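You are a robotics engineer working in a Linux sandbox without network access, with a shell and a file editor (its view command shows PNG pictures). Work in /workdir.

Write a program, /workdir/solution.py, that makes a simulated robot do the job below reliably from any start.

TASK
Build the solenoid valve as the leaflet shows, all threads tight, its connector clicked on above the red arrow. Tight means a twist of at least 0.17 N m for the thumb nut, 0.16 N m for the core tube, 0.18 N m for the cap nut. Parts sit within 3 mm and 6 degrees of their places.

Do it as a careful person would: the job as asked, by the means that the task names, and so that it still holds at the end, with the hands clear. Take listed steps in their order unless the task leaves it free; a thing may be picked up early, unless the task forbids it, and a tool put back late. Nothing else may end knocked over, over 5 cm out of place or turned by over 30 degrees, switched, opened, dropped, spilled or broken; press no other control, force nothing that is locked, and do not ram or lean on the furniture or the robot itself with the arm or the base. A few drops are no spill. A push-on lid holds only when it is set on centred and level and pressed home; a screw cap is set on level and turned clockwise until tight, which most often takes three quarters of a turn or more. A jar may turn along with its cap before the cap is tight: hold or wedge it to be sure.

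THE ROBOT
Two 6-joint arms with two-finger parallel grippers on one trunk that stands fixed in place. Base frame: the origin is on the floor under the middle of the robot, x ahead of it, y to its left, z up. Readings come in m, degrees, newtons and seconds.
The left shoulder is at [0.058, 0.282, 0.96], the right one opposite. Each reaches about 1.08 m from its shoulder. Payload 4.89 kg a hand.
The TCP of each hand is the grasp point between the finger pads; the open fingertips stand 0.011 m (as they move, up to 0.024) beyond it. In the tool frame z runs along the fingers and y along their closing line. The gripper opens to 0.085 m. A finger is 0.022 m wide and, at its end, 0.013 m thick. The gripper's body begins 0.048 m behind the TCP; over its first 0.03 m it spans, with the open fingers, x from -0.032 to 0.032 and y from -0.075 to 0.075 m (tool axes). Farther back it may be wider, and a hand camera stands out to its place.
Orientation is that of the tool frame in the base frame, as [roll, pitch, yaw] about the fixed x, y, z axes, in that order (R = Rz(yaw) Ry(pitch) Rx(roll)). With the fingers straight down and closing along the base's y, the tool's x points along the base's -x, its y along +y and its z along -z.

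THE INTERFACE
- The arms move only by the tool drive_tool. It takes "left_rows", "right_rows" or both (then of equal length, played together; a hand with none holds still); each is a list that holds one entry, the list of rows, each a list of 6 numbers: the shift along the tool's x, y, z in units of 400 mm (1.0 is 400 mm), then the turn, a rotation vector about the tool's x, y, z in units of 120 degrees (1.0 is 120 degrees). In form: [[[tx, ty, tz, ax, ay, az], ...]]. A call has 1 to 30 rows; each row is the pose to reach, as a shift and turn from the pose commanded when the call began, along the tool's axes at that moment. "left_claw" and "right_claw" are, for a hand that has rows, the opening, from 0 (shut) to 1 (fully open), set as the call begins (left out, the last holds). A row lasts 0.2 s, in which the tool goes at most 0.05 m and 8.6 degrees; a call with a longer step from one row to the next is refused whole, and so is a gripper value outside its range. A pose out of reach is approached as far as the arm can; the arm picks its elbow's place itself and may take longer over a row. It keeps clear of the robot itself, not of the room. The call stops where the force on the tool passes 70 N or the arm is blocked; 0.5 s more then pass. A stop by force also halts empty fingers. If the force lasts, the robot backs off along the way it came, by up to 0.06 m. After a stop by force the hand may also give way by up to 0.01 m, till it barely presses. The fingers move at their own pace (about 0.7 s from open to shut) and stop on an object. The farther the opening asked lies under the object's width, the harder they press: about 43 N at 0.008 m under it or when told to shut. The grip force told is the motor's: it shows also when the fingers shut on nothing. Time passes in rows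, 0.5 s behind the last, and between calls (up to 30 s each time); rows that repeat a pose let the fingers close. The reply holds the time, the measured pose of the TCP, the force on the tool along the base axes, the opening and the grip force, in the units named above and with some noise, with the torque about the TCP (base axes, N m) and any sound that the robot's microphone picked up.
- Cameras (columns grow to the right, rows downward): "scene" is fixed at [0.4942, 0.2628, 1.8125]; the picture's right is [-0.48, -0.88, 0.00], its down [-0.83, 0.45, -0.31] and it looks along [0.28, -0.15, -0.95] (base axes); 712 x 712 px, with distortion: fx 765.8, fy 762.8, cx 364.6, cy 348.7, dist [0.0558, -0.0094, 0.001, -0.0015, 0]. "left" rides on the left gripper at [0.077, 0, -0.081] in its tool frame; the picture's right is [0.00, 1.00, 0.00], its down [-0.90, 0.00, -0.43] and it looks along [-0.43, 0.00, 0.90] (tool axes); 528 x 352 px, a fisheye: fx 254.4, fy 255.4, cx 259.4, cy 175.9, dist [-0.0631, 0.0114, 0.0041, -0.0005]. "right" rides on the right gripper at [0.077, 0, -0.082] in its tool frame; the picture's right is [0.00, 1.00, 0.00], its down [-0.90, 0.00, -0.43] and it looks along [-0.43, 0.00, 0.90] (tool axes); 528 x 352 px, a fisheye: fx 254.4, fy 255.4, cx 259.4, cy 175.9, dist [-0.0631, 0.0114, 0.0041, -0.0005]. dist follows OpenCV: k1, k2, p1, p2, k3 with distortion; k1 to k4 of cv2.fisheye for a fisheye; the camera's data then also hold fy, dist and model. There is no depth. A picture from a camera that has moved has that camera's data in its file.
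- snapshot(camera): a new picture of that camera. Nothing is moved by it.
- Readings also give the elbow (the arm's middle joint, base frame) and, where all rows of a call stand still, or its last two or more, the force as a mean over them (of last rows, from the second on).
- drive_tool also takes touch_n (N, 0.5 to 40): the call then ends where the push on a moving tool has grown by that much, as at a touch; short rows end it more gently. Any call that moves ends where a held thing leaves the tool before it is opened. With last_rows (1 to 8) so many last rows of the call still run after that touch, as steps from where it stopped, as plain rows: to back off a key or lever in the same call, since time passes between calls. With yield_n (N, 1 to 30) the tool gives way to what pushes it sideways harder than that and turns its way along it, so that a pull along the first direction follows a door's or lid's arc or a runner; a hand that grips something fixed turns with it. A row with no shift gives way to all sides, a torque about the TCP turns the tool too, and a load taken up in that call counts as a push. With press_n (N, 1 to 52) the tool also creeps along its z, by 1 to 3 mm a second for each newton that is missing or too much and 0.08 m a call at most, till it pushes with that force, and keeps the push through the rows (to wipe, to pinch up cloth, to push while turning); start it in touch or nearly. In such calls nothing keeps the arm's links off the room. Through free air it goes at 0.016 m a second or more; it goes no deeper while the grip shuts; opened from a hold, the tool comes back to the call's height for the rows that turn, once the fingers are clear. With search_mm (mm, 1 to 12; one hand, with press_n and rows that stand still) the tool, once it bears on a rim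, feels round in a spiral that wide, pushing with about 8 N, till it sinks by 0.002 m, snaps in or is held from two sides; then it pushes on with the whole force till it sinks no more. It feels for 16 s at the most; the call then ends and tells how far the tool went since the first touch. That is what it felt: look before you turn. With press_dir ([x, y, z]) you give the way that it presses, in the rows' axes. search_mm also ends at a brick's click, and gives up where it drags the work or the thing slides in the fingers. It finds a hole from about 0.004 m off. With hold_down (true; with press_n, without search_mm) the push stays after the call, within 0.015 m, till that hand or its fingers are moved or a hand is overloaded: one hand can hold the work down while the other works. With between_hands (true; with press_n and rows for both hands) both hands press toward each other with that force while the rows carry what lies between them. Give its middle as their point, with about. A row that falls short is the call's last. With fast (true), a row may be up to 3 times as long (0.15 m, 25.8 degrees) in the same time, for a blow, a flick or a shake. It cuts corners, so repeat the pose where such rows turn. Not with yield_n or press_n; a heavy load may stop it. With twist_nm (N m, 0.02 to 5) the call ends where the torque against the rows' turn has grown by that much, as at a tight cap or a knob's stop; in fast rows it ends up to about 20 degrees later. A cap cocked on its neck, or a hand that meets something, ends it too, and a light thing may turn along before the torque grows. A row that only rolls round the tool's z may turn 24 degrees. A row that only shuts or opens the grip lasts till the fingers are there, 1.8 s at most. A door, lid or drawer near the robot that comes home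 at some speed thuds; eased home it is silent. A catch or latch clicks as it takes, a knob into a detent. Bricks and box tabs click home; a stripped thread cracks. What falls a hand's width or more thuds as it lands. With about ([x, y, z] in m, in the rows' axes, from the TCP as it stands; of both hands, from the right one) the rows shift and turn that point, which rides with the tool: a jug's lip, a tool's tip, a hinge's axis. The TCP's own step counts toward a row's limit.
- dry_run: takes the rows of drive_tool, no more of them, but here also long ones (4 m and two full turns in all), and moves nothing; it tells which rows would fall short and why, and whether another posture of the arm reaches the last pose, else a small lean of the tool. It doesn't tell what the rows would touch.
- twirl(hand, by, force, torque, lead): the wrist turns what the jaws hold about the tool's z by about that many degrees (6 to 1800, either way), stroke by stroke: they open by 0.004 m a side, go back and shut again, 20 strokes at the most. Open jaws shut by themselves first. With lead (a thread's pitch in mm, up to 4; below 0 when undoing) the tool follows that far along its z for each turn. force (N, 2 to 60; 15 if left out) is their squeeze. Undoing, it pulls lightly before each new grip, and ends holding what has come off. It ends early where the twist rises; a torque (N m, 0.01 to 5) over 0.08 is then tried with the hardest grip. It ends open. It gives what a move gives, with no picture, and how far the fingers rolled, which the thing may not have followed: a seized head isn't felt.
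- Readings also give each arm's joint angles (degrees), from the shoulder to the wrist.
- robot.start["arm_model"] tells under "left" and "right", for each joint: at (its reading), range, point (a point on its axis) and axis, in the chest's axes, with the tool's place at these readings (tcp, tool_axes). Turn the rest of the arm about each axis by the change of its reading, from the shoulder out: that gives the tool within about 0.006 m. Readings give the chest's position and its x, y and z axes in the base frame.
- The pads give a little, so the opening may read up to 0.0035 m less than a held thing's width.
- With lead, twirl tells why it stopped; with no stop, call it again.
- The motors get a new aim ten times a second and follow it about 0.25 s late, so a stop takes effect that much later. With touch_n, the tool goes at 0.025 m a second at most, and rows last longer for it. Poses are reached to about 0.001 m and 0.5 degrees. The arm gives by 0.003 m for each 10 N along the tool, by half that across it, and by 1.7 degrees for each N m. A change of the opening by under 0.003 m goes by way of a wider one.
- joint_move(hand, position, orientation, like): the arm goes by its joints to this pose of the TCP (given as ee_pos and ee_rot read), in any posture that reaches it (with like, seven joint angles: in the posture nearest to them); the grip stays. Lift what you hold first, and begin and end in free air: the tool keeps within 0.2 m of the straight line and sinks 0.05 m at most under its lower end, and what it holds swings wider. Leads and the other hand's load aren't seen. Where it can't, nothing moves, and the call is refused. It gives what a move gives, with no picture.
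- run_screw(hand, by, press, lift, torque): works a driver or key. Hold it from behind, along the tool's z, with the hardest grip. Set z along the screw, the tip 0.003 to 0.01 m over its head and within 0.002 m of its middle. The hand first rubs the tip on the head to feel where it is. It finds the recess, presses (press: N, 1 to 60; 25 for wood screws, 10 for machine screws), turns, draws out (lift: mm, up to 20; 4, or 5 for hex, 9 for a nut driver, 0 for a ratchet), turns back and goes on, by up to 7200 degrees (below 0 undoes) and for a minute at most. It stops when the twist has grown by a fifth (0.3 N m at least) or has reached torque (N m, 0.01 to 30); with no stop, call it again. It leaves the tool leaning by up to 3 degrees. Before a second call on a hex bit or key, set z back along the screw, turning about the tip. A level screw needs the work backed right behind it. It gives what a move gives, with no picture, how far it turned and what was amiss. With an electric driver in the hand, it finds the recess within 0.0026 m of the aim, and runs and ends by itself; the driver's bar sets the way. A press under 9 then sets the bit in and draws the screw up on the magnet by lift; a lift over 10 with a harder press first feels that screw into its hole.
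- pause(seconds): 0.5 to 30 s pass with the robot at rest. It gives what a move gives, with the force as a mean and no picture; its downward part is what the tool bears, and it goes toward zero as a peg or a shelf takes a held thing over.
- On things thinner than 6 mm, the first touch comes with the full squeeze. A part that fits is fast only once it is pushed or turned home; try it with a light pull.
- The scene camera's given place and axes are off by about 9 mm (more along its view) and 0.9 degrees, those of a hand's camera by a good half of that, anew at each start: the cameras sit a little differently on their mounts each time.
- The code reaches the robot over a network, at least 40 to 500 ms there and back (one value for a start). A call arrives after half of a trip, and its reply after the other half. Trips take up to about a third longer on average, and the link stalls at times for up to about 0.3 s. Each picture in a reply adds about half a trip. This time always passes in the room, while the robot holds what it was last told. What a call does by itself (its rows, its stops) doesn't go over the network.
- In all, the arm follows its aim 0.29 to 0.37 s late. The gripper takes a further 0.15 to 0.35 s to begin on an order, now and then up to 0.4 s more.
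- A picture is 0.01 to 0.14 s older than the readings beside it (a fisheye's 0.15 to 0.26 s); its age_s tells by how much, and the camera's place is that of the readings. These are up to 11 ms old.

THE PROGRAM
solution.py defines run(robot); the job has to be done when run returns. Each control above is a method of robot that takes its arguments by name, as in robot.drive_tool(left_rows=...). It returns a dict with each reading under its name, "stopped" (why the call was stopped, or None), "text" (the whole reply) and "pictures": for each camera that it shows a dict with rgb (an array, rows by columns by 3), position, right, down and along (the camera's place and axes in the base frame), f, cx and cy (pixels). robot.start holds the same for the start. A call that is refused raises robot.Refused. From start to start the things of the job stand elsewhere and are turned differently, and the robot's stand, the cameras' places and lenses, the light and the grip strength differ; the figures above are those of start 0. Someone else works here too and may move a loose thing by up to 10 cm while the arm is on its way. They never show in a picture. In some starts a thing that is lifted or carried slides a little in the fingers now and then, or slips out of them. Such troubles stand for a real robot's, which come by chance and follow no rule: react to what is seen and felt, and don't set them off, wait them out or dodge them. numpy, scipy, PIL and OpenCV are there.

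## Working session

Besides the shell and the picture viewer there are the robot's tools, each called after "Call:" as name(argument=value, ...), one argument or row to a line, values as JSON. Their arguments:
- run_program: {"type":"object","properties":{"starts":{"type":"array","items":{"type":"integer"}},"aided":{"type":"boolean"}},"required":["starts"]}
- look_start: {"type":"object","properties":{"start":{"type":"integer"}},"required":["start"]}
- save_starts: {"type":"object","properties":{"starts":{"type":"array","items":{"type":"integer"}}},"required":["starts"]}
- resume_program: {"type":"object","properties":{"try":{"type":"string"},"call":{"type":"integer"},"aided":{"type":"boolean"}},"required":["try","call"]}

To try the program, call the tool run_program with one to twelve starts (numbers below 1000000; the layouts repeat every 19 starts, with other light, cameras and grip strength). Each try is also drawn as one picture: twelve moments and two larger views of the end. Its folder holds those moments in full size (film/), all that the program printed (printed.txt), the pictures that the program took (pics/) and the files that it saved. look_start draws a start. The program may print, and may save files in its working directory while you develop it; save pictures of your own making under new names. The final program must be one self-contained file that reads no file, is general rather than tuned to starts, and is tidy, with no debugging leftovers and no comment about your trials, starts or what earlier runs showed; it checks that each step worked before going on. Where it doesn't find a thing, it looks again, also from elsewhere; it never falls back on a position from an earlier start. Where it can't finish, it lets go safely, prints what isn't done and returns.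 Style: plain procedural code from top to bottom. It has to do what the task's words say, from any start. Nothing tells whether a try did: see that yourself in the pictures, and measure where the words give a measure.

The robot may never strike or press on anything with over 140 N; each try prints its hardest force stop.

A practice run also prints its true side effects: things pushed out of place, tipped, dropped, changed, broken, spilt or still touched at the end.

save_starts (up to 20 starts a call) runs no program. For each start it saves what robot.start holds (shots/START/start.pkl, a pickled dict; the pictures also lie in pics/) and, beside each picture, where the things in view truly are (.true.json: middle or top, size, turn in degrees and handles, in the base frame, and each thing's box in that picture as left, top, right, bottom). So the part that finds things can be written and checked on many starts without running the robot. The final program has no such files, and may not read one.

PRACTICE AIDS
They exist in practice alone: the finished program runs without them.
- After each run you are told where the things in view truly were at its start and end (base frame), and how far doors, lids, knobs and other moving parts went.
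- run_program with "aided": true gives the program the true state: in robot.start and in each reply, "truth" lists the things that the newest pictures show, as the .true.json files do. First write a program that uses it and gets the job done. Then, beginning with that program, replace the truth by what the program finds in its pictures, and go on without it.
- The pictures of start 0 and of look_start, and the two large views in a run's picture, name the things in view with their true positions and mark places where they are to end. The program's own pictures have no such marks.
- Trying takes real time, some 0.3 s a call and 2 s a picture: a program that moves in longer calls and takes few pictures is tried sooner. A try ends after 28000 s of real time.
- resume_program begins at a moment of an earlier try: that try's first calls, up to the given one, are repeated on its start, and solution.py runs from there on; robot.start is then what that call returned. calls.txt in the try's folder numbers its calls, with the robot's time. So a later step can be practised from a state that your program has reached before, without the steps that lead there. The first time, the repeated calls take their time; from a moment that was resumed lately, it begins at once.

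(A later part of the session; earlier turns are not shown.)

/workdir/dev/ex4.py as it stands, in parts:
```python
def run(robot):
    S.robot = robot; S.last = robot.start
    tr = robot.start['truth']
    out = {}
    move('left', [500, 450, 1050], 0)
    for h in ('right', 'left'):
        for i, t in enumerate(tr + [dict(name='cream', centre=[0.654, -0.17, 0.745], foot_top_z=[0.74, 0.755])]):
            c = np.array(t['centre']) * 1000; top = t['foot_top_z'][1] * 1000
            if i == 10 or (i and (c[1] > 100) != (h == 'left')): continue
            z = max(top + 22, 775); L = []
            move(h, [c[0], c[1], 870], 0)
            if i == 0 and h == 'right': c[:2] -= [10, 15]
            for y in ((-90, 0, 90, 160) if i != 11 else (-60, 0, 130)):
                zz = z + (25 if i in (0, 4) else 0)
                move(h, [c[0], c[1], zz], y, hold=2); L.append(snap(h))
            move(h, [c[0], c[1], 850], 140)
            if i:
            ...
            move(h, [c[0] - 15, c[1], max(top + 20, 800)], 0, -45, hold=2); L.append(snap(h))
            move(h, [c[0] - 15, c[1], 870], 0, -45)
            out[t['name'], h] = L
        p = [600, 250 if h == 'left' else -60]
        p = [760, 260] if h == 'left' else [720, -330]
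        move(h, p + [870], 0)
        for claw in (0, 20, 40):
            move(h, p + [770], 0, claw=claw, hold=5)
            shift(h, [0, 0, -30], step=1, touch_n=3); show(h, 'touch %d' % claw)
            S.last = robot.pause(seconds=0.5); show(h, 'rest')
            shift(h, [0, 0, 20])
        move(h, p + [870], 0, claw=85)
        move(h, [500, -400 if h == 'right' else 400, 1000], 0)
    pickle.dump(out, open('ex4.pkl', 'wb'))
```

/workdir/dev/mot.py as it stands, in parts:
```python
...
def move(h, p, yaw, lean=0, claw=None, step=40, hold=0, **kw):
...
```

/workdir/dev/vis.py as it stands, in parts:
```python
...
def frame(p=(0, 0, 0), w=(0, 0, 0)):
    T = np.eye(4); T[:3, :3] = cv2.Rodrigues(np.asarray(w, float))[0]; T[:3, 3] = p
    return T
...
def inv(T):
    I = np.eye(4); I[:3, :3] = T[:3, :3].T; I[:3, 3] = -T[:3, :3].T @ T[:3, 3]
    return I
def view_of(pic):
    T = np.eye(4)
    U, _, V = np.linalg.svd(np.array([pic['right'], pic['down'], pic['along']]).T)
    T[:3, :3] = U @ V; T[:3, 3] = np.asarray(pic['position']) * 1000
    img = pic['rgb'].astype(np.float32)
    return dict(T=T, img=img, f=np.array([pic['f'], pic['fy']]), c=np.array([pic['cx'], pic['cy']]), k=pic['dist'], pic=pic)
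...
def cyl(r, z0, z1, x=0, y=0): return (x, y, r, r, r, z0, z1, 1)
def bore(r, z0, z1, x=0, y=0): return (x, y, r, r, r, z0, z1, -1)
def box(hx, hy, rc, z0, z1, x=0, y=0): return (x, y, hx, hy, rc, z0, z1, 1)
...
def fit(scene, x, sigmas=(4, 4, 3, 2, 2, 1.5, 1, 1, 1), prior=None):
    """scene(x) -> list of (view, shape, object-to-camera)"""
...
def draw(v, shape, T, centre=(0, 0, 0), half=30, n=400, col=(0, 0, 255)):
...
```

```bash
cd /workdir; python3 - <<'EOF'
s=open('dev/ex4.py').read()
s=s.replace("if i == 10 or (i and (c[1] > 100) != (h == 'left')): continue","if h == 'right' or i == 10 or (i and (c[1] > 100) != (h == 'left')): continue")
s=s.replace("[0, 0, -30], step=1,","[0, 0, -28], step=1,").replace("for h in ('right', 'left'):","move('right', [500, -450, 1050], 0)\n    for h in ('left',):")
open('dev/ex4.py','w').write(s)
EOF
cat dev/mot.py dev/ex4.py > solution.py; ls runs/008_start0/pics | grep png | tr '\n' ' '
```

```text
000_left.png 000_right.png 000_scene.png 005_right.png 007_right.png 010_right.png 012_right.png 018_right.png 024_right.png 026_right.png 029_right.png 031_right.png 035_right.png 040_right.png 045_right.png 048_right.png 050_right.png 053_right.png 056_right.png 061_right.png 066_right.png 069_right.png 071_right.png 074_right.png 077_right.png 082_right.png 087_right.png 090_right.png 092_right.png 095_right.png 098_right.png 103_right.png 108_right.png 110_right.png 112_right.png 115_right.png 118_right.png 123_right.png 127_right.png 130_right.png 132_right.png 135_right.png 140_right.png 144_right.png 147_right.png 149_right.png 151_right.png 154_right.png 159_right.png 163_right.png 166_right.png 168_right.png 170_right.png 173_right.png 178_right.png 182_right.png 185_right.png 187_right.png 189_right.png 192_right.png 197_right.png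 
```

Call:
run_program(
  starts=[0],
  aided=true,
)

```text
start 0: the program ran to its end; ended at 176 s after 100 calls; force stops 0; side effects: none; picture: runs/009_start0/film.png
truly, at the start (base frame, m): valve body middle [0.775, 0.136, 0.77], turned -17.0 degrees; strainer middle [0.643, 0.008, 0.748], turned -50.0 degrees; diaphragm middle [0.829, 0.361, 0.748], turned -73.0 degrees; large spring middle [0.797, 0.426, 0.748], turned -179.0 degrees; valve bonnet middle [0.671, 0.365, 0.755], turned 61.0 degrees; plunger middle [0.841, -0.124, 0.759], turned -3.0 degrees; small spring middle [0.829, -0.241, 0.747], turned 36.0 degrees; valve coil middle [0.729, -0.04, 0.761], turned 53.0 degrees; coil ring middle [0.755, -0.179, 0.744], turned 22.0 degrees; thumb nut middle [0.761, 0.356, 0.751], turned 53.0 degrees; thumb nut middle [0.647, 0.139, 0.751], turned -143.0 degrees; core tube middle [0.888, -0.299, 0.777], turned 84.0 degrees; cap nut middle [0.828, -0.39, 0.747], turned 43.0 degrees; connector middle [0.673, -0.254, 0.755], turned 178.0 degrees
truly, at the end (base frame, m): valve body middle [0.775, 0.136, 0.77], turned -17.0 degrees; strainer middle [0.643, 0.008, 0.748], turned -50.0 degrees; diaphragm middle [0.829, 0.361, 0.748], turned -73.0 degrees; large spring middle [0.797, 0.426, 0.748], turned -179.0 degrees; valve bonnet middle [0.671, 0.365, 0.755], turned 61.0 degrees; plunger middle [0.841, -0.124, 0.759], turned -3.0 degrees; small spring middle [0.829, -0.241, 0.747], turned 36.0 degrees; valve coil middle [0.729, -0.04, 0.761], turned 53.0 degrees; coil ring middle [0.755, -0.179, 0.744], turned 22.0 degrees; thumb nut middle [0.761, 0.356, 0.751], turned 53.0 degrees; thumb nut middle [0.647, 0.139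, 0.751], turned -143.0 degrees; core tube middle [0.888, -0.299, 0.777], turned 84.0 degrees; cap nut middle [0.828, -0.39, 0.747], turned 43.0 degrees; connector middle [0.673, -0.254, 0.755], turned 178.0 degrees
touch 0 156.0 stopped in row 9 (left hand): the force on the tool changed by as much as was asked; the commanded pose now lies on the row's line, as far along as the tool got [7.608e+02 2.583e+02 7.640e+02 0.000e+00 3.000e-01] F [1.3, -0.3, 0.0] T [-0.01, -0.01, -0.01] gap 0.0003 30.8
rest 157.0 None [7.609e+02 2.583e+02 7.640e+02 0.000e+00 3.000e-01] F [-0.56, -0.27, 0.17] T [0.01, -0.02, 0.01] gap 0.0003 31.3
touch 20 162.1 stopped in row 8 (left hand): the force on the tool changed by as much as was asked; the commanded pose now lies on the row's line, as far along as the tool got [759.9 260.1 764.2   0.    0. ] F [0.1, 0.8, 0.8] T [-0.01, 0.01, 0.0] gap 0.0201 0.1
rest 163.2 None [759.9 260.  764.2   0.    0. ] F [-0.01, -0.11, 0.26] T [-0.01, -0.04, 0.02] gap 0.0201 0.0
touch 40 168.9 stopped in row 11 (left hand): the force on the tool changed by as much as was asked; the commanded pose now lies on the row's line, as far along as the tool got [ 7.611e+02  2.607e+02  7.625e+02  0.000e+00 -1.000e-01] F [-0.2, -0.2, 0.1] T [-0.03, -0.03, -0.04] gap 0.0403 0.0
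rest 169.9 None [ 7.611e+02  2.606e+02  7.626e+02  0.000e+00 -2.000e-01] F [0.13, 0.08, 0.27] T [-0.05, 0.05, 0.03] gap 0.0403 0.1
```

```bash
cd /workdir; cat > dev/load.py <<'EOF'
import json,glob,cv2,numpy as np,os
def load_pic(p):
    d=json.load(open(p[:-4]+'.json'))
    d={k:(np.array(v) if isinstance(v,list) else v) for k,v in d.items()}
    d['rgb']=cv2.imread(p)[...,::-1].copy(); d['cam']=p[:-4].split('_')[-1]; d['file']=p
    return d
def load_run(run):
    L=sorted(glob.glob(run+'/pics/*.png'),key=lambda p:int(os.path.basename(p).split('_')[0]))
    return [load_pic(p) for p in L if not os.path.basename(p).startswith('000')]
EOF
cat > dev/cal2.py <<'EOF'
import sys,pickle; sys.path.insert(0,'dev')
from vis import *
from load import *
np.set_printoptions(precision=2,suppress=True,linewidth=200)
o=pickle.load(open('runs/009_start0/ex4.pkl','rb'))
R=load_run('runs/008_start0')
for n,k in (('valve body',5),('strainer',6),('plunger',6),('small spring',6),('valve coil',6),('coil ring',6),('core tube',5),('cap nut',6),('connector',6),('cream',6)):
    o[n,'right']=R[:k]; R=R[k:]
pickle.dump(o,open('dev/geo.pkl','wb'))
o2=pickle.load(open('runs/005_start0/ex2.pkl','rb'))
VL=[view_of(p) for p in o['valve body','left']+[o2['cal%d'%k] for k in (9,10,11)]]
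VR=[view_of(p) for p in o['valve body','right']]
def body(s): return [box(85,48,0.5,0,s[0]),box(s[1],s[2],4,s[0],s[3]),bore(s[4],s[5],s[3]+.01),bore(s[6],s[9],s[5]+.01),cyl(3,s[3],s[8],s[7]),cyl(3,s[3],s[8],-s[7])]
s0=np.array([8,60.5,28,40,20.2,34,9.5,48.6,59.5,17])
def scene(x):
    B=frame((x[0],x[1],740),(0,0,np.radians(x[2]))); CL=frame(x[3:6],np.radians(x[6:9])); CR=frame(x[9:12],np.radians(x[12:15]))
    sh=body(s0 if len(x)==15 else x[15:])
    return [(v,sh,inv(v['T']@CL)@B) for v in VL]+[(v,sh,inv(v['T']@CR)@B) for v in VR]
x=[775.1,135.4,-17.2,0.7,-3.2,0.7,-.43,-.11,.12, -7,0,0,0,0,0]
x,e,sd=fit(scene,x,(8,8,6,6,4,4,3,2)); print(x,e)
x,e,sd=fit(scene,np.r_[x,s0],(2,2,1.5,1,1,1)); print(x,e)
np.save('dev/cal0.npy',x)
ims=[draw(v,sh,T,(0,0,30),70,500) for v,sh,T in scene(x)]
cv2.imwrite('tmp/a.png',np.vstack([np.hstack([ims[i] for i in r]) for r in ((2,4,6),(8,10,12))]))
EOF
time python3 dev/cal2.py
```

```text
[775.17 135.46 -17.39   0.73  -2.28   0.33  -0.23  -0.14   0.36 -34.4   -5.36  -3.92  -2.7    9.81   1.36] 1.3748852689869626
[775.17 135.47 -17.41   0.64  -3.11   0.71  -0.41  -0.12   0.38 -33.77  -7.17  -2.84  -3.19   9.85   0.81   7.1   60.47  28.13  39.37  20.22  33.97  10.09  48.48  58.85  15.83] 0.6796846095670646
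real	0m35.209s
user	0m35.674s
sys	0m0.960s
```

View /workdir/tmp/a.png

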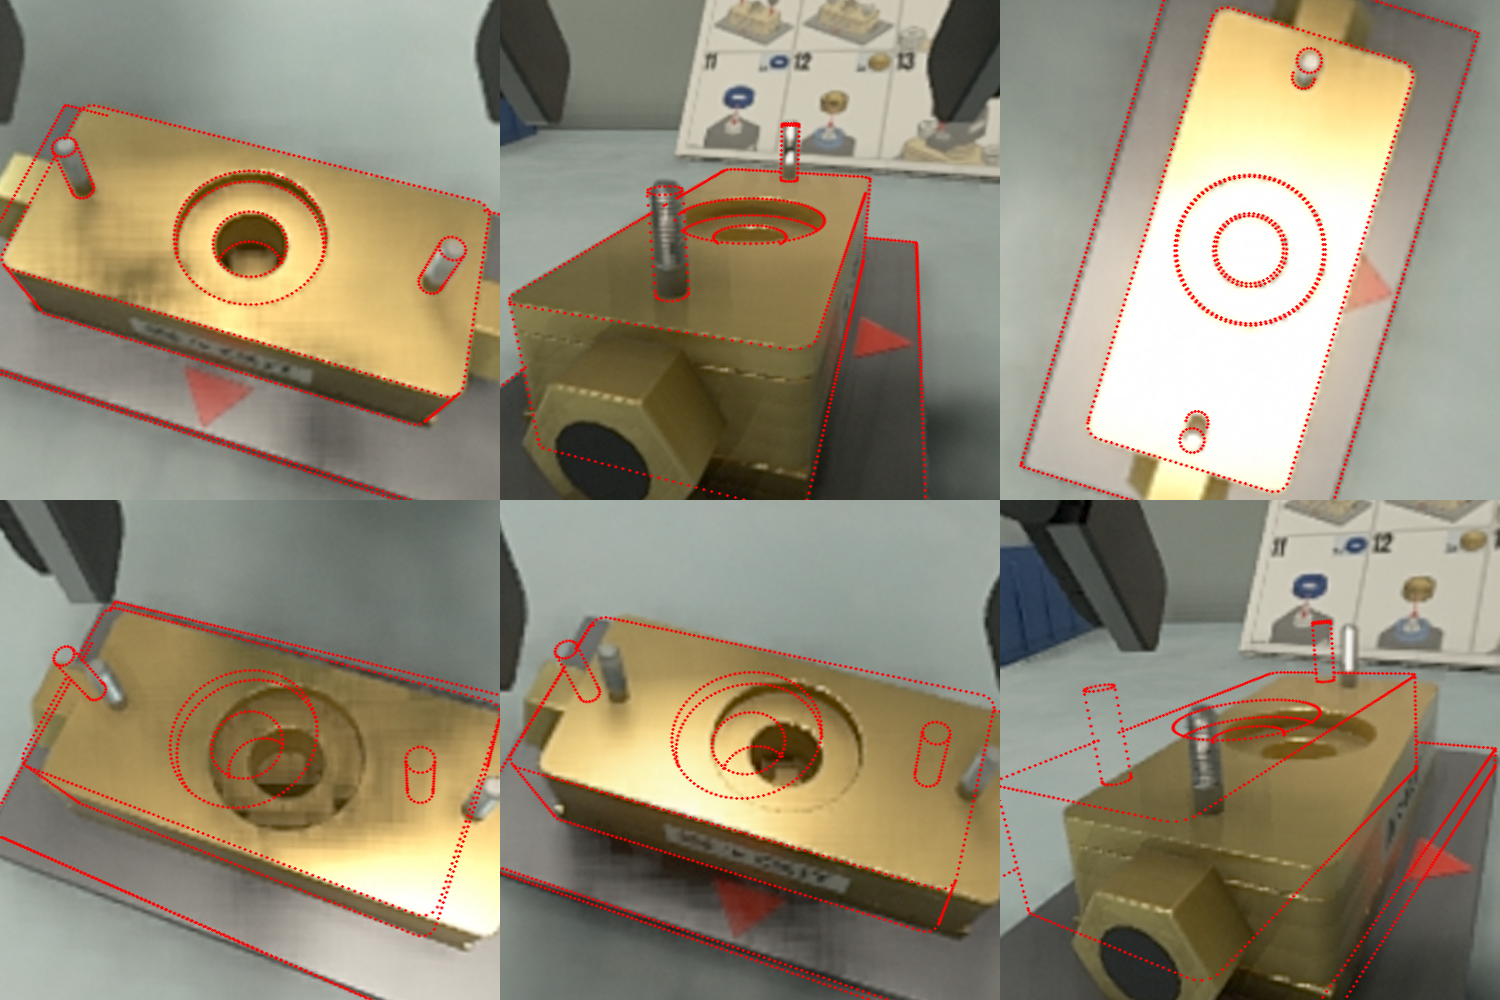

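```bash
cd /workdir; sed -i 's/-7,0,0,0,0,0\]/7,3,0,0,0,0]/; s/x,e,sd=fit(scene,x,(8,8,6,6,4,4,3,2))/x,e,sd=fit(scene,x,(8,8,6,6,4,4,3,2),np.array([0,0,0]+[1,1,1,20,20,20]*2))/' dev/cal2.py; python3 dev/cal2.py
cat > dev/geo.py <<'EOF'
import sys,pickle,json; sys.path.insert(0,'dev')
from vis import *
np.set_printoptions(precision=2,suppress=True,linewidth=200)
o=pickle.load(open('dev/geo.pkl','rb')); c=np.load('dev/cal0.npy')
C={'left':frame(c[3:6],np.radians(c[6:9])),'right':frame(c[9:12],np.radians(c[12:15]))}
tr={}
for t in json.load(open('shots/0/pics/000_scene.true.json'))['things']: tr.setdefault(t['name'],t)
tr['cream']=dict(centre=[.654,-.170],yaw=88)
e=.01
M={
'strainer':([9,14.5,16.5,8.3,6.3,1.5],lambda s:[cyl(s[0],s[1],s[2]),cyl(s[3],s[5],s[1]),cyl(s[0],0,s[5]),bore(s[4],1,s[2]+e)]),
'diaphragm':([19,3,13,5,6,16.5],lambda s:[cyl(s[0],0,s[1]),cyl(s[2],s[1],s[3]),cyl(s[4],s[3],s[5])]),
'large spring':([8.5,16.5,7],lambda s:[cyl(s[0],0,s[1]),bore(s[2],-e,s[1]+e)]),
'small spring':([6,14.5,4.7],lambda s:[cyl(s[0],0,s[1]),bore(s[2],-e,s[1]+e)]),
'plunger':([7,32,3.7,38.5],lambda s:[cyl(s[0],0,s[1]),cyl(s[2],s[1],s[3])]),
'coil ring':([16,8.5,10.2],lambda s:[cyl(s[0],0,s[1]),bore(s[2],-e,s[1]+e)]),
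'thumb nut':([12.5,9,22,7,3.3],lambda s:[cyl(s[0],s[1],s[2]),cyl(s[3],0,s[1]),bore(s[4],-e,s[2]+e)]),
'core tube':([16.5,12,9.3,60,4,74],lambda s:[cyl(s[0],0,s[1]),cyl(s[2],s[1],s[3]),cyl(s[4],s[3],s[5])]),
'cap nut':([14,12,9.5,15],lambda s:[cyl(s[0],0,s[1]),cyl(s[2],s[1],s[3])]),
'connector':([13,11,30,5.5,12,23,22,4],lambda s:[box(s[0],s[1],1.5,0,s[2]),box(s[3],(s[6]-s[1])/2,1,s[4],s[5],0,-(s[6]+s[1])/2),cyl(s[7],s[2],s[2]+.3)]),
'valve coil':([22,42,10.3,13,49,10,7,5,37,16],lambda s:[box(s[0],s[0],6,0,s[1]),box(s[3],(s[4]-s[0])/2,1,0,s[5],0,-(s[4]+s[0])/2),box(s[6],s[7],1,s[5],s[9],0,-s[8]),bore(s[2],-e,s[1]+e)]),
'valve bonnet':([60.3,28,7,17,20,11,30,8,48.5,3.8,20],lambda s:[box(s[0],s[1],4,0,s[2]),cyl(s[3],s[2],s[4]),cyl(s[5],s[4],s[6]),bore(s[7],s[10],s[6]+e),bore(s[9],-e,s[2]+e,s[8]),bore(s[9],-e,s[2]+e,-s[8])]),
'cream':([28,14.5,12,8],lambda s:[box(s[0],s[1],3,0,s[2]),bore(s[3],-e,s[2]+e)]),
}
rows=[]
for n in sys.argv[1:] or M:
    h='left' if (n,'left') in o else 'right'; V=[view_of(p) for p in o[n,h]]
    s0,mk=M[n]; t=tr[n]; p=np.array(t['centre'][:2])*1000; a=np.radians(t['yaw'])
    off={'connector':5.5,'valve coil':13.5}.get(n,0); p=p+off*np.array([-np.sin(a),np.cos(a)])
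    if n=='small spring': 
        V=[v for v in V]
    def scene(x):
        B=frame((x[0],x[1],740),(0,0,np.radians(x[2]))); sh=mk(s0 if len(x)==3 else x[3:])
        return [(v,sh,inv(v['T']@C[h])@B) for v in V]
    x,er,sd=fit(scene,[*p,t['yaw']],(3,3,2,2),np.array([0,0,0 if off or n in('cream','valve bonnet') else 100]))
    x,er,sd=fit(scene,np.r_[x,s0],(3,2,2,1.5,1.5,1,1,1),np.r_[0,0,0 if off or n in('cream','valve bonnet') else 100,[.5]*len(s0)])
    print(n,x[:2]-p,x[2].round(1),x[3:],er.round(2))
    H=max(pr[6] for pr in mk(s0)); half={'valve bonnet':62,'valve coil':50,'core tube':42,'cream':35}.get(n,24)
    sc=scene(x)
    rows.append(np.hstack([draw(sc[i][0],sc[i][1] if j%2==0 or 1 else None,sc[i][2],(0,-off,H/2),half,250) for j,i in enumerate((1,-3,-1))]))
while len(rows)%2: rows.append(rows[0]*0)
cv2.imwrite('tmp/a.png',np.vstack([np.hstack(rows[i:i+2]) for i in range(0,len(rows),2)]))
EOF
python3 dev/geo.py
```

```text
[775.24 135.79 -17.57   1.15  -2.34   0.37  -0.27  -0.23   0.56   5.79   3.74  -4.69  -0.88   0.56   0.07] 0.9839372622391461
[775.26 135.81 -17.52   1.05  -2.68   0.77  -0.34  -0.19   0.5    5.4    3.34  -4.27  -0.98   0.66   0.05   7.33  60.29  28.11  39.67  20.23  34.17   9.97  48.43  59.19  16.21] 0.5498284202792751
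strainer [0.43 0.01] -50.0 [ 6.47 16.86 16.88  6.71  6.55 -1.42] 0.58
diaphragm [ 0.04 -0.19] -73.0 [18.98  3.11 12.95  4.96  5.77 16.75] 0.67
large spring [-0.14 -0.85] -179.0 [ 6.98 16.33  6.94] 0.64
small spring [ 1.25 -0.  ] 36.0 [ 6.21 14.55  4.88] 0.1
plunger [ 0.28 -0.2 ] -3.0 [ 6.72 31.78  3.41 38.54] 0.5
coil ring [-0.22  0.11] 22.0 [15.95  8.38 10.52] 0.48
thumb nut [-0.06 -0.2 ] 53.0 [12.08 10.15 22.08  6.34  3.43] 0.53
core tube [-0.35 -0.33] 84.0 [16.46 12.14  9.39 60.69  3.26 73.72] 0.55
cap nut [ 0.04 -0.02] 43.0 [13.58 11.44  8.96 15.59] 0.58
connector [0.08 0.21] 177.7 [12.68 10.84 29.68  5.29 14.47 21.54 21.8   3.67] 0.52
valve coil [-0.08 -0.14] 53.2 [21.94 41.9  10.22 13.71 48.85 11.36  7.    4.72 36.43 18.85] 0.49
valve bonnet [-0.58 -0.98] 60.8 [60.1  27.94  7.39 17.59 21.19  9.89 28.29  8.23 48.31  3.74 22.52] 0.54
cream [1.07 0.25] 89.9 [28.15 14.03 11.62  7.89] 0.45
```

View /workdir/tmp/a.png

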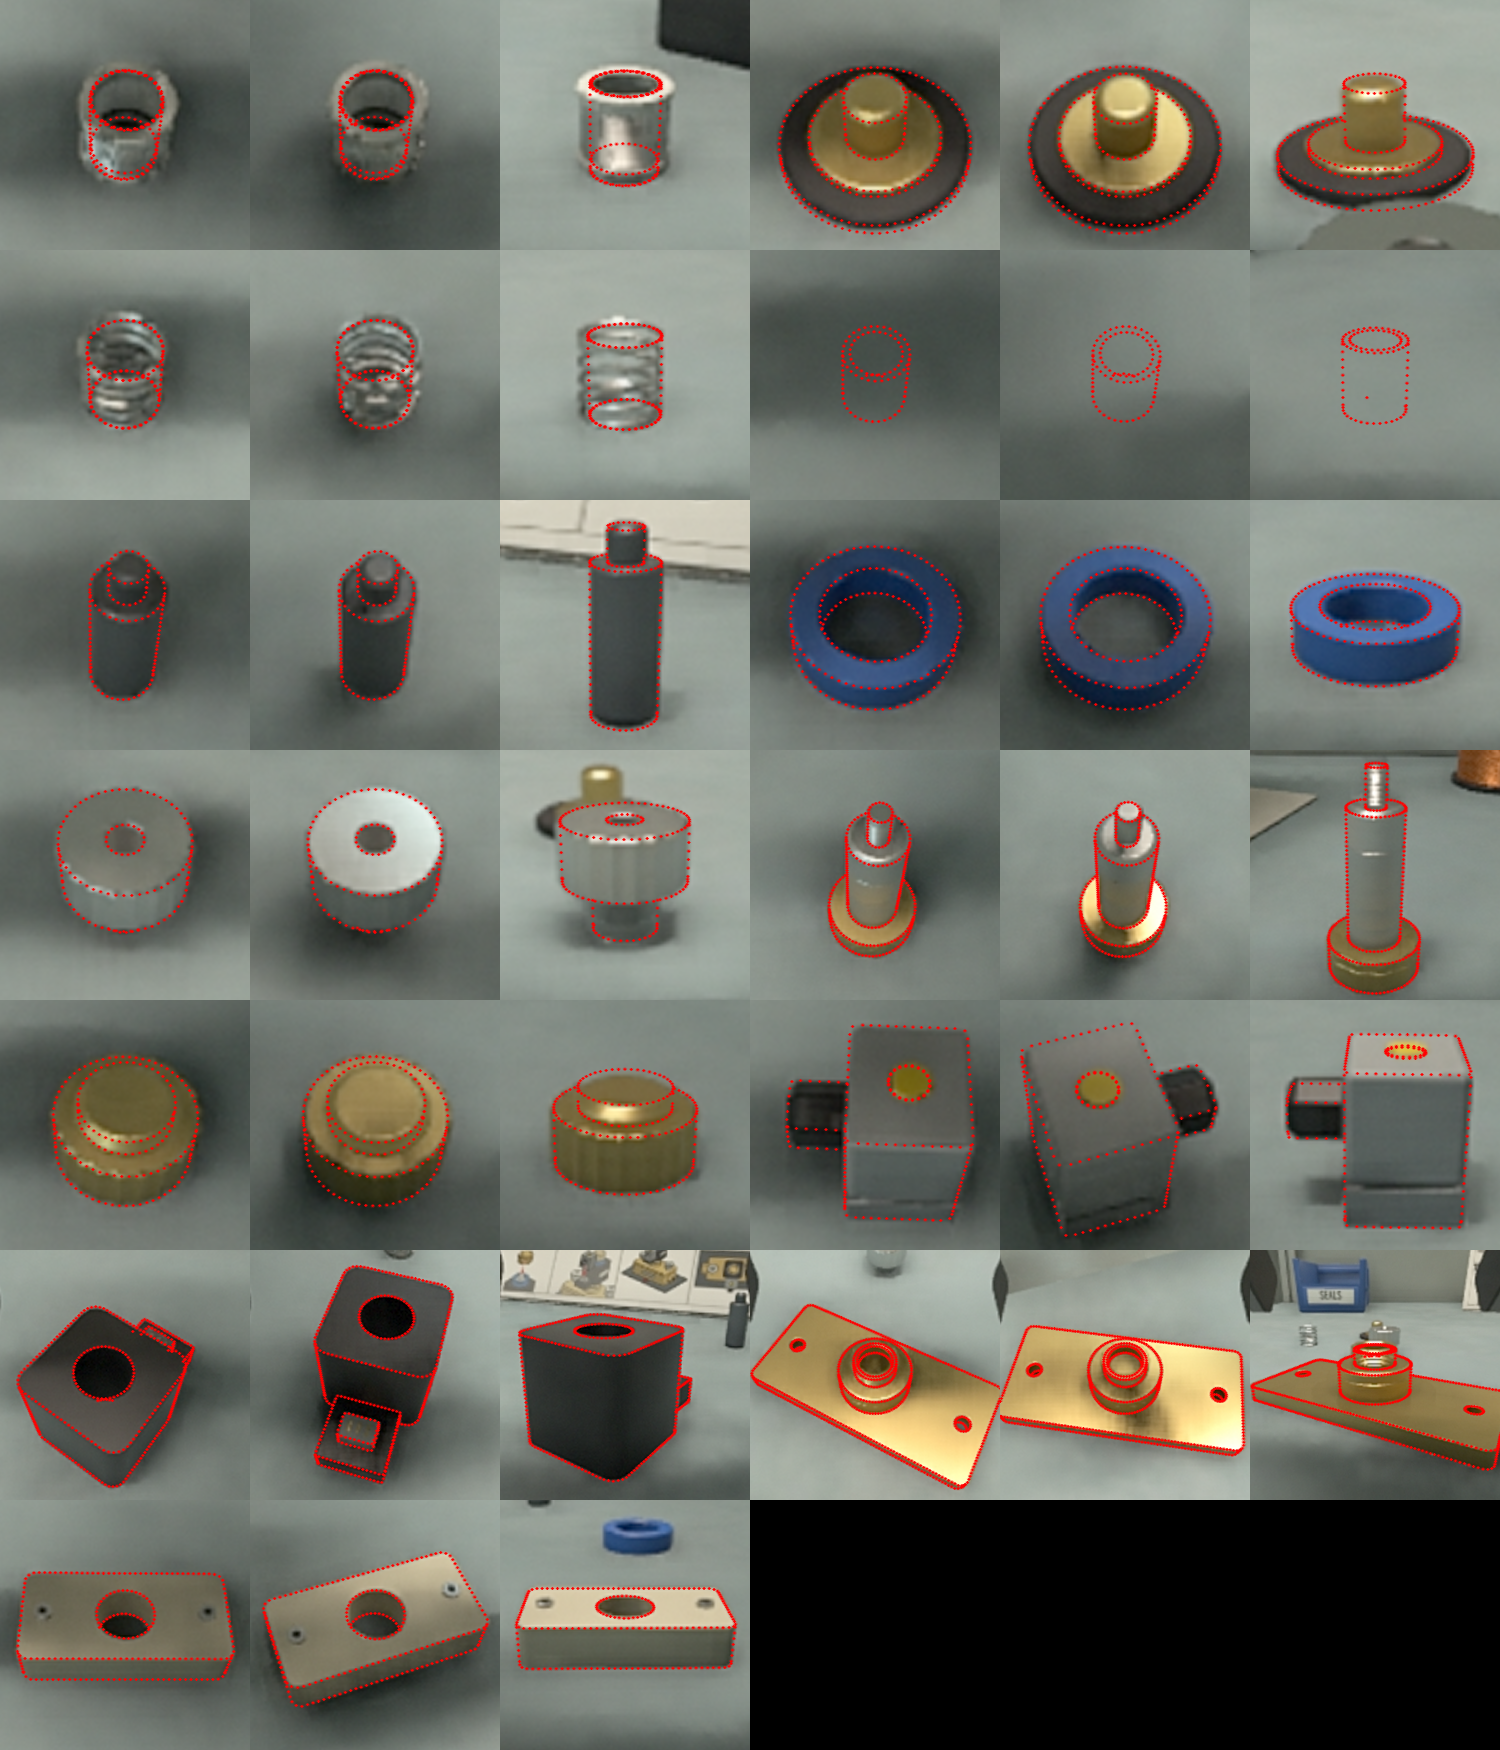

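```bash
cd /workdir; mkdir -p src; cat > src/a_head.py <<'EOF'
"""Builds the solenoid valve of the leaflet. Lengths are in mm, angles in degrees."""
import math
from functools import lru_cache
from types import SimpleNamespace

import cv2
import numpy as np
from scipy.spatial.transform import Rotation

HANDS = ('left', 'right')
S = SimpleNamespace()   # the robot, its newest readings and all that has been found out


# ---------------------------------------------------------------- frames and shapes

def frame(shift=(0, 0, 0), turn=(0, 0, 0)):
    T = np.eye(4)
    T[:3, :3] = cv2.Rodrigues(np.radians(np.asarray(turn, float)))[0]
    T[:3, 3] = shift
    return T


def inv(T):
    return np.linalg.inv(T)


def apply(T, points):
    return points @ T[:3, :3].T + T[:3, 3]


def wrap(angle, period=360):
    return (angle + period / 2) % period - period / 2


def norm(v):
    return np.linalg.norm(v, axis=-1)


def yaw_of(T):
    return math.degrees(math.atan2(T[1, 0], T[0, 0]))


def tilt_of(T):
    return math.degrees(math.acos(np.clip(T[2, 2], -1, 1)))


def heading(yaw):
    return np.array([math.cos(math.radians(yaw)), math.sin(math.radians(yaw)), 0])


def box(half_x, half_y, corner, z0, z1, x=0, y=0):
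    """A shape is a tuple of such upright prisms; the last number tells solid from hollow."""
    return x, y, half_x, half_y, corner, z0, z1, 1


def rod(radius, z0, z1, x=0):
    return box(radius, radius, radius, z0, z1, x)


def bore(radius, z0, z1, x=0):
    return x, 0, radius, radius, radius, z0 - 0.01, z1 + 0.01, -1


def inside(shape, P, skin=0.15):
    found = np.zeros(P.shape[:-1], bool)
    for x, y, hx, hy, corner, z0, z1, sign in shape:
        off = np.hypot(np.maximum(abs(P[..., 0] - x) - hx + corner, 0),
                       np.maximum(abs(P[..., 1] - y) - hy + corner, 0)) - corner
        hit = (off < -sign * skin) & (P[..., 2] > z0 + sign * skin) & (P[..., 2] < z1 - sign * skin)
        found = found | hit if sign > 0 else found & ~hit
    return found


@lru_cache(None)
def outline(prism, step):
    """Evenly spaced points round a prism's cross-section, and the tangents there."""
    x, y, hx, hy, corner = prism[:5]
    angle = (np.arange(257) + 0.5) * np.pi / 128
    normal = np.c_[np.cos(angle), np.sin(angle)]
    path = (x, y) + np.sign(normal) * (hx - corner, hy - corner) + corner * normal
    run = np.r_[0, np.cumsum(norm(np.diff(path, axis=0)))]
    at = np.linspace(0, run[-1], 4 * max(3, round(run[-1] / step / 4)), endpoint=False)
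    points, ahead = (np.c_[np.interp(s, run, path[:, 0]), np.interp(s, run, path[:, 1])] for s in (at, at + 0.05))
    return points, (ahead - points) / norm(ahead - points)[:, None]


def seen_edges(shape, eye, step):
    """Points and tangents of the rims and side contours that an eye can see (shape's frame)."""
    points, tangents = [], []
    for prism in shape:
        rim, along = outline(prism, step)
        for z in prism[5:7]:
            points.append(np.c_[rim, np.full(len(rim), z)])
            tangents.append(np.c_[along, np.zeros(len(rim))])
        if prism[7] > 0:
            fine = outline(prism, 0.5)[0]
            ray, middle = fine - eye[:2], prism[:2] - eye[:2]
            side = np.arctan2(middle[0] * ray[:, 1] - middle[1] * ray[:, 0], ray @ middle)
            heights = np.arange(prism[5] + step / 2, prism[6], step)
            for i in (side.argmin(), side.argmax()):
                points.append(np.c_[np.tile(fine[i], (len(heights), 1)), heights])
                tangents.append(np.tile((0, 0, 1.0), (len(heights), 1)))
    points, tangents = np.vstack(points), np.vstack(tangents)
    ray = (eye - points) / norm(eye - points)[:, None]
    keep = inside(shape, points, -0.2) & (norm(np.cross(ray, tangents)) > 0.3) & ~hidden(shape, points, eye)
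    return points[keep], tangents[keep]


def hidden(shape, points, eye):
    ray = (eye - points) / norm(eye - points)[:, None]
    return inside(shape, points[:, None] + np.r_[0, np.geomspace(0.6, 90, 28)][:, None] * ray[:, None]).any(1)


def tip_reach(gap):
    """How far the fingertips stand beyond the TCP."""
    return math.sqrt(57.15 ** 2 - (gap / 2 - 5.85) ** 2) - 32.85


def hand_shape(gap):
    """Fingers, links, body and camera in the tool frame."""
    tip = tip_reach(gap)
    fingers = [box(11.5, 7, 1, tip - 40, tip, 0, side * (gap / 2 + 6.5)) for side in (-1, 1)]
    knuckles = [box(14, 10, 1, tip - 45, tip - 24, 0, side * (gap / 2 + 16)) for side in (-1, 1)]
    links = [box(20, 17, 1, -70, tip - 38, 0, side * (gap / 2 + 16)) for side in (-1, 1)]
    return (*fingers, *knuckles, *links, box(38, 55, 20, -130, -48), rod(60, -300, -130))


# ---------------------------------------------------------------- the parts

STUD = 48.4     # the studs' distance from the valve's axis
PLUG = 36.4     # the plug's distance from the coil's axis, on the side of the red arrow (-y)

SHAPES = {
    'valve body': (box(85, 48, 0.5, 0, 7.5), box(60.2, 28.1, 4, 7.5, 39.8), bore(20.2, 34.2, 39.8),
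                   bore(10, 16.5, 34.2), rod(3, 39.8, 59.3, STUD), rod(3, 39.8, 59.3, -STUD)),
    'strainer': (rod(9.1, 15, 16.8), rod(8.3, 0, 15), bore(6.5, 1, 16.8)),
    'diaphragm': (rod(18.9, 0.3, 3), rod(13, 3, 5), rod(5.8, 5, 16.6)),
    'large spring': (rod(8.4, 0, 16.5), bore(7, 0, 16.5)),
    'valve bonnet': (box(60.1, 28, 4, 0, 7.5), rod(17.6, 7.5, 21.2), rod(10.5, 21.2, 29.5), bore(8, 22, 29.5),
                     bore(3.75, 0, 7.5, STUD), bore(3.75, 0, 7.5, -STUD)),
    'thumb nut': (rod(12.1, 10.1, 22), rod(6.4, 0, 10.1), bore(3.4, 0, 22)),
    'plunger': (rod(6.8, 0, 31.8), rod(3.4, 31.8, 38.5)),
    'small spring': (rod(5.9, 0, 14.5), bore(4.7, 0, 14.5)),
    'core tube': (rod(16.5, 0, 12.1), rod(9.4, 12.1, 60.7), rod(3.3, 60.7, 73.7)),
    'valve coil': (box(22, 22, 6, 0, 41.9), box(13.7, 13.4, 1, 0, 11.4, 0, -35.4),
                   box(7, 4.7, 1, 11.4, 18.8, 0, -PLUG), bore(10.2, 0, 41.9)),
    'coil ring': (rod(16, 0, 8.4), bore(10.5, 0, 8.4)),
    'cap nut': (rod(13.6, 0, 11.4), rod(9, 11.4, 14.8)),
    'connector': (box(12.7, 10.85, 1.5, 0, 29.7), box(5.3, 5.5, 1, 14.5, 21.5, 0, -16.3), rod(3.7, 29.7, 29.9)),
    'holder': (box(28.1, 14, 3, 0, 11.6), bore(7.9, 0, 11.6)),
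}
EOF
cat > src/b_vision.py <<'EOF'


# ---------------------------------------------------------------- pictures

def make_view(hand, picture, tool_pose, gap):
    """A picture with its camera and a map of its edges' directions (as doubled angles)."""
    given = np.eye(4)
    u, _, v = np.linalg.svd(np.array([picture['right'], picture['down'], picture['along']]).T)
    given[:3, :3], given[:3, 3] = u @ v, np.asarray(picture['position']) * 1000
    rgb = picture['rgb'].astype(np.float32)
    level = np.sqrt(cv2.GaussianBlur(rgb, (0, 0), 0.6) + 10)
    gx, gy = cv2.Scharr(level, -1, 1, 0) / 16, cv2.Scharr(level, -1, 0, 1) / 16
    energy = (gx * gx + gy * gy).sum(2)
    field = np.dstack([(gx * gx - gy * gy).sum(2), (2 * gx * gy).sum(2)]) / (energy + 0.35)[..., None]
    return SimpleNamespace(hand=hand, given=given, rgb=rgb, field=field, energy=energy, tool=tool_pose, gap=gap,
                           focal=np.array([picture['f'], picture['fy']]), dist=np.asarray(picture['dist']),
                           centre=np.array([picture['cx'], picture['cy']]))


def camera(view):
    return view.given @ S.mount[view.hand]


def pixels(view, Q):
    """Fisheye projection of points given in the camera's frame."""
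    k = view.dist
    r = np.hypot(Q[..., 0], Q[..., 1]) + 1e-9
    angle = np.arctan2(r, Q[..., 2])
    a2 = angle * angle
    scale = angle * (1 + a2 * (k[0] + a2 * (k[1] + a2 * (k[2] + a2 * k[3])))) / r
    return Q[..., :2] * scale[..., None] * view.focal + view.centre


def sample(image, uv, how=cv2.INTER_LINEAR):
    return cv2.remap(image, uv.astype(np.float32), None, how)


def in_sight(view, points):
    """Which of these base-frame points lie in the picture and are not behind the hand."""
    eye = camera(view)
    Q = apply(inv(eye), points)
    uv = pixels(view, Q)
    framed = ((uv > 4) & (uv < np.array(view.rgb.shape[1::-1]) - 5)).all(1) & (Q[:, 2] > 0.52 * norm(Q))
    local = apply(inv(view.tool), np.vstack([points, eye[:3, 3]]))
    ray = local[:-1] - local[-1]
    ranges = np.minimum(np.arange(55, 135, 3.0), norm(ray)[:, None] - 0.5)
    along = local[-1] + ranges[..., None] * (ray / norm(ray)[:, None])[:, None]
    return framed & ~inside(hand_shape(view.gap)[:-1], along).any(1)


def model_edges(view, shape, pose, step, cover=()):
    """The edges of a posed shape in a view: points, pixels, pixel normals, and the pixels' change with the points."""
    eye = camera(view)
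    points, tangents = seen_edges(shape, apply(inv(pose), eye[:3, 3]), step)
    points, tangents = apply(pose, points), tangents @ pose[:3, :3].T
    keep = in_sight(view, points)
    for other, other_pose in cover:
        keep &= ~hidden(other, apply(inv(other_pose), points), apply(inv(other_pose), eye[:3, 3]))
    points, tangents = points[keep], tangents[keep]
    uv = pixels(view, apply(inv(eye), points))
    slope = (pixels(view, apply(inv(eye), points[:, None] + 0.01 * np.eye(3))) - uv[:, None]) / 0.01
    along = np.einsum('ni,nij->nj', tangents, slope)
    return points, uv, np.c_[-along[:, 1], along[:, 0]] / norm(along)[:, None], slope


def edge_support(view, uv, normals, field=None):
    """For each point: near 1 where the picture has an edge with that normal, near 0 on plain or rough ground."""
    found = sample(view.field if field is None else field, uv)
    return found[..., 0] * (normals[:, 0] ** 2 - normals[:, 1] ** 2) + found[..., 1] * 2 * normals.prod(1)


def edge_offsets(view, uv, normals, window):
    """How far along its normal the edge near each point lies, in pixels, and how sure that is."""
    s = np.arange(-2.5 * window - 1, 2.5 * window + 1.01, 0.25)
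    profile = sample(view.rgb, uv[:, None] + s[:, None] * normals[:, None], cv2.INTER_CUBIC)
    rise = norm(profile[:, 4:] - profile[:, :-4]) / np.sqrt(profile.mean(2).clip(0)[:, 2:-2] + 10)
    weight = rise ** 3 * np.exp(-0.5 * (s[2:-2] / window) ** 2) + 1e-9
    weight /= weight.sum(1)[:, None]
    peak = (weight * rise).sum(1)
    return weight @ s[2:-2], peak ** 2 / (peak ** 2 + 1.5 ** 2)


def support(views, shape, pose, cover=()):
    """The share of a posed shape's edges that the views bear out."""
    found = [edge_support(view, uv[None], normals)[0] for view in views
             for _, uv, normals, _ in [model_edges(view, shape, pose, 1.5, cover)] if len(uv)]
    return float(np.concatenate(found).mean()) if found else 0.0


def slide(views, shape, pose, reach, step=1.0, cover=()):
    """The best level shift of a pose, searched on a grid; gives the pose and its support."""
    ticks = np.arange(-reach, reach + 0.1, step)
    shifts = np.stack(np.meshgrid(ticks, ticks), -1).reshape(-1, 2)
    total, count = np.zeros(len(shifts)), 1e-6
    for view in views:
        _, uv, normals, slope = model_edges(view, shape, pose, max(2.0, shape[0][2] / 10), cover)
        if len(uv):
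            blur = 0.5 * step * float(np.abs(slope[:, :2]).max())
            field = cv2.GaussianBlur(view.field, (0, 0), blur)
            total += edge_support(view, uv + np.tensordot(shifts, slope[:, :2], (1, 1)), normals, field).sum(1)
            count += len(uv)
    best = total.argmax()
    return frame((*shifts[best], 0)) @ pose, total[best] / count


def fit(views, shape, pose, give, windows=(2, 1.5, 1, 1, 0.7, 0.7), cover=(), mount_give=(0,) * 6):
    """Draws a pose onto the pictured edges. give: how far it may go along and about x, y, z (base axes).
    With mount_give the camera's seat on the hand is fitted too."""
    stiffness = 0.5 / (np.r_[give, mount_give] + 1e-6) ** 2
    gone = np.zeros(12)
    for window in windows:
        rows, offsets, weights = [], [], []
        for view in views:
            points, uv, normals, slope = model_edges(view, shape, pose, 1.0 + shape[0][2] / 60, cover)
            if len(uv):
                pull = np.einsum('nij,nj->ni', slope, normals)
                eye = camera(view)
                on_camera = pull @ eye[:3, :3]
                rows.append(np.c_[pull, np.radians(np.cross(points - pose[:3, 3], pull)),
                                  -on_camera, -np.radians(np.cross(apply(inv(eye), points), on_camera))])
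                offset, sure = edge_offsets(view, uv, normals, window)
                offsets.append(offset)
                weights.append(sure)
        if not rows:
            break
        J, offset, sure = np.vstack(rows), np.concatenate(offsets), np.concatenate(weights)
        change = np.zeros(12)
        for _ in range(3):
            weight = sure / (1 + ((offset - J @ change) / (0.6 * window)) ** 2)
            change = np.linalg.solve(J.T @ (J * weight[:, None]) + np.diag(stiffness),
                                     J.T @ (weight * offset) - stiffness * gone)
        gone += change
        pose = frame(pose[:3, 3] + change[:3], change[3:6]) @ frame(-pose[:3, 3]) @ pose
        if any(mount_give):
            S.mount[views[0].hand] = S.mount[views[0].hand] @ frame(change[6:9], change[9:])
    return pose
EOF
cat > dev/tools.py <<'EOF'
import sys, glob, json, os, pickle, time
sys.path.insert(0, '/workdir/dev')
from load import *
def source(*names):
    return ''.join(open(f).read() for f in sorted(glob.glob('/workdir/src/*.py')) if not names or os.path.basename(f)[0] in names)
exec(compile(source(), 'sol', 'exec'), globals())
np.set_printoptions(precision=2, suppress=True, linewidth=200)
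NOM = np.eye(4); NOM[:3, :3] = np.array([[0, 1, 0], [-.9022, 0, -.4313], [-.4313, 0, .9022]]).T; NOM[:3, 3] = [77.2, 0, -81.5]
def V(pic):
    v = make_view(pic['cam'], pic, pic.get('tool'), pic.get('gap', 85))
    if v.tool is None: v.tool = v.given @ inv(NOM)
    v.pic = pic
    return v
def draw(v, shape, pose, centre=(0, 0, 0), half=30, n=300, cover=(), text=None):
    T = inv(camera(v)); c = apply(T @ pose, np.array(centre, float)); d = c / norm(c)
    r = np.cross([0, 1, 0], d); r /= norm(r); dn = np.cross(d, r); r, dn = -r, -dn
    g = np.linspace(-half, half, n)
    im = sample(v.rgb, pixels(v, c + g[None, :, None] * r + g[:, None, None] * dn), cv2.INTER_CUBIC).clip(0, 255)
    im = (255 * (im / 255) ** 0.7).astype(np.uint8)[..., ::-1].copy()
    if shape:
        Q = apply(T, model_edges(v, shape, pose, 1.8, cover)[0])
        Q = Q * (norm(c) / (Q @ d))[:, None] - c
        for a, b in zip(Q @ r, Q @ dn): cv2.circle(im, (int(((a + half) / 2 / half * (n - 1)) * 16), int(((b + half) / 2 / half * (n - 1)) * 16)), 12, (0, 0, 255), -1, cv2.LINE_AA, 4)
    if text: cv2.putText(im, text, (2, 12), 0, 0.42, (0, 255, 255), 1, cv2.LINE_AA)
    return im
def sheet(ims, cols, path='/workdir/tmp/a.png'):
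    ims = list(ims)
    while len(ims) % cols: ims.append(ims[0] * 0)
    cv2.imwrite(path, np.vstack([np.hstack(ims[i:i + cols]) for i in range(0, len(ims), cols)]))
EOF
cat > dev/t1.py <<'EOF'
from tools import *
o=pickle.load(open('/workdir/dev/geo.pkl','rb'))
o2=pickle.load(open('/workdir/runs/005_start0/ex2.pkl','rb'))
for p in o2.values(): p['gap']*=1000
S.mount={h:np.eye(4) for h in HANDS}
B=SHAPES['valve body']
def cal(views,init=None):
    h=views[0].hand; S.mount[h]=np.eye(4) if init is None else frame(init)
    pose=frame((775,136,740),(0,0,-17)); t=time.time()
    pose=fit(views,B,pose,(9,9,3,0,0,3),(6,6,4,4,3,3,2,2,1.5,1,1,1,.7,.7,.7),mount_give=(5,5,5,.5,.5,.5))
    M=S.mount[h]; tcp=apply(inv(NOM@M),np.array([0,0,30.]))
    print(h,len(views),pose[:3,3],round(yaw_of(pose),2),M[:3,3],Rotation.from_matrix(M[:3,:3]).as_rotvec(degrees=True),'tcp',tcp,round(support(views,B,pose),3),round(time.time()-t,1))
    return pose
A=[V(o2['cal%d'%k]) for k in range(14)]; L=[V(p) for p in o['valve body','left']]
cal(A); cal(L); cal(L[:4]); cal(A[:7]); cal([A[i] for i in (0,2,6,11)]); cal([A[i] for i in (1,3,5,10,11)]); cal(A+L)
R=[V(p) for p in o['valve body','right']]
cal(R,(5,3,-4)); cal(R[:4],(5,3,-4)); cal(R,(5,3,-4))
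tr={}
for t in json.load(open('/workdir/shots/0/pics/000_scene.true.json'))['things']: tr.setdefault(t['name'],t)
for (n,h),P in o.items():
    if n in ('valve body','cream','small spring'): continue
    t=tr[n]; p=np.array(t['centre'][:2])*1000; a=np.radians(t['yaw'])
    off={'connector':5.5,'valve coil':13.5}.get(n,0); p=p+off*np.array([-np.sin(a),np.cos(a)])
    Vs=[V(q) for q in P]; sh=SHAPES[n]; g=(5,5,0,0,0,3 if off or 'bonnet' in n else 0)
    p0=frame((*p,740),(0,0,t['yaw'])); all_=fit(Vs,sh,slide(Vs,sh,p0,4,.5)[0],g)
    print('%-13s'%n,all_[:2,3]-p,'z',fit(Vs,sh,all_,(5,5,5,0,0,0))[2,3].round(2),' '.join('%s %.2f'%((fit([v],sh,slide([v],sh,p0,4,.5)[0],g)[:2,3]-all_[:2,3]).round(1),support([v],sh,all_)) for v in Vs))
EOF
cd dev; python3 t1.py
```

```text
left 14 [775.09 135.41 739.51] -17.16 [ 0.61 -2.89  1.07] [-0.3  -0.07  0.1 ] tcp [ -0.39  23.76 132.95] 0.725 4.9
left 5 [775.28 135.42 740.09] -17.45 [ 0.72 -1.98  0.48] [-0.09 -0.16  0.36] tcp [ -0.2   23.34 133.45] 0.704 1.7
left 4 [775.27 135.45 740.02] -17.36 [ 0.26 -0.73  0.29] [ 0.31 -0.02  0.32] tcp [ -0.1   23.01 133.48] 0.728 1.3
left 7 [775.16 135.38 739.29] -17.28 [ 0.82 -1.86  0.92] [ 0.11 -0.15  0.2 ] tcp [ -0.39  23.68 132.93] 0.748 2.5
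left 4 [775.14 135.39 739.16] -16.98 [ 0.53 -2.54  1.35] [-0.11 -0.05 -0.11] tcp [ -0.46  23.86 132.58] 0.753 1.6
left 5 [775.09 135.33 739.34] -16.87 [ 0.08 -2.93  1.1 ] [-0.27  0.1  -0.09] tcp [ -0.36  23.87 132.91] 0.717 1.7
left 19 [775.14 135.42 739.73] -17.24 [ 0.62 -2.67  0.85] [-0.26 -0.09  0.18] tcp [ -0.33  23.62 133.15] 0.72 6.5
right 5 [775.43 136.31 740.3 ] -17.55 [ 6.18  4.04 -4.88] [-0.89  0.48  0.08] tcp [ -7.33  15.38 138.97] 0.738 2.0
right 4 [775.46 136.3  737.57] -17.62 [ 6.47  4.19 -2.78] [-0.5   0.39  0.13] tcp [ -7.37  16.19 136.77] 0.752 1.3
right 5 [775.43 136.31 740.3 ] -17.55 [ 6.18  4.04 -4.88] [-0.89  0.48  0.08] tcp [ -7.33  15.38 138.97] 0.738 1.5
diaphragm     [ 0.09 -0.19] z 739.95 [-0.1  0.2] 0.85 [ 0.1 -0.1] 0.86 [-0.1  0.1] 0.89 [0.  0.1] 0.88 [ 0.4 -0.5] 0.92 [-0.3  0.1] 0.71
large spring  [ 0.05 -0.47] z 739.67 [-0.4 -0.6] 0.34 [ 0.9 -0.1] 0.39 [-0.1  0.8] 0.37 [-0.8  0.5] 0.20 [ 0.2 -0.1] 0.66 [0.  0.4] 0.49
valve bonnet  [-0.53 -1.  ] z 739.72 [-0.1  0.2] 0.77 [-0.1  0.2] 0.78 [-0.1 -0. ] 0.84 [0.2 0.2] 0.78 [ 0.3 -0.4] 0.86 [-0.6  0.3] 0.67
thumb nut     [ 0.09 -0.23] z 739.84 [-0.1  0.3] 0.41 [-0.   0.1] 0.54 [ 0.1 -0.2] 0.65 [-0.2  0.1] 0.75 [ 0.3 -0.2] 0.89 [-0.9  0.2] 0.46
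strainer      [ 0.37 -0.06] z 740.83 [-0.1 -0.6] 0.55 [0.6 0.1] 0.52 [-0.   1.1] 0.39 [-0.7  0.5] 0.37 [-0.  -0.4] 0.92 [0.9 0.3] 0.62
plunger       [ 0.17 -0.07] z 740.9 [ 0.  -0.7] 0.76 [ 0.7 -0.1] 0.60 [-0.1  0.4] 0.73 [-0.4  0.2] 0.79 [ 0.4 -1.3] 0.81 [2.1 0. ] 0.69
valve coil    [-0.22 -0.1 ] z 740.78 [-0.1 -0.2] 0.79 [0.2 0.2] 0.73 [-0.1  0.7] 0.74 [-0.3  0.1] 0.74 [ 0.1 -0.4] 0.76 [1.5 0.3] 0.69
coil ring     [-0.14  0.25] z 740.8 [-0.2 -0.7] 0.76 [0.5 0.3] 0.74 [-0.3  0.5] 0.75 [-0.7  0.3] 0.70 [-0.1 -1. ] 0.82 [ 1.  -0.1] 0.88
core tube     [-0.38 -0.24] z 740.52 [ 0.1 -0.3] 0.56 [0.3 0.1] 0.74 [-0.4  0.3] 0.67 [ 0.  -0.5] 0.77 [0.2 0.3] 0.59
cap nut       [0.18 0.21] z 740.86 [-0.3 -0.8] 0.52 [0.6 0. ] 0.46 [-0.4  0.5] 0.71 [-0.9  0.3] 0.51 [-0.1 -0.9] 0.87 [0.5 0.1] 0.55
connector     [-0.    0.24] z 740.68 [-0.  -0.3] 0.60 [0.5 0.1] 0.64 [-0.   0.8] 0.63 [-0.6  0.1] 0.51 [-0.1 -0.5] 0.77 [0.8 0.5] 0.56
```

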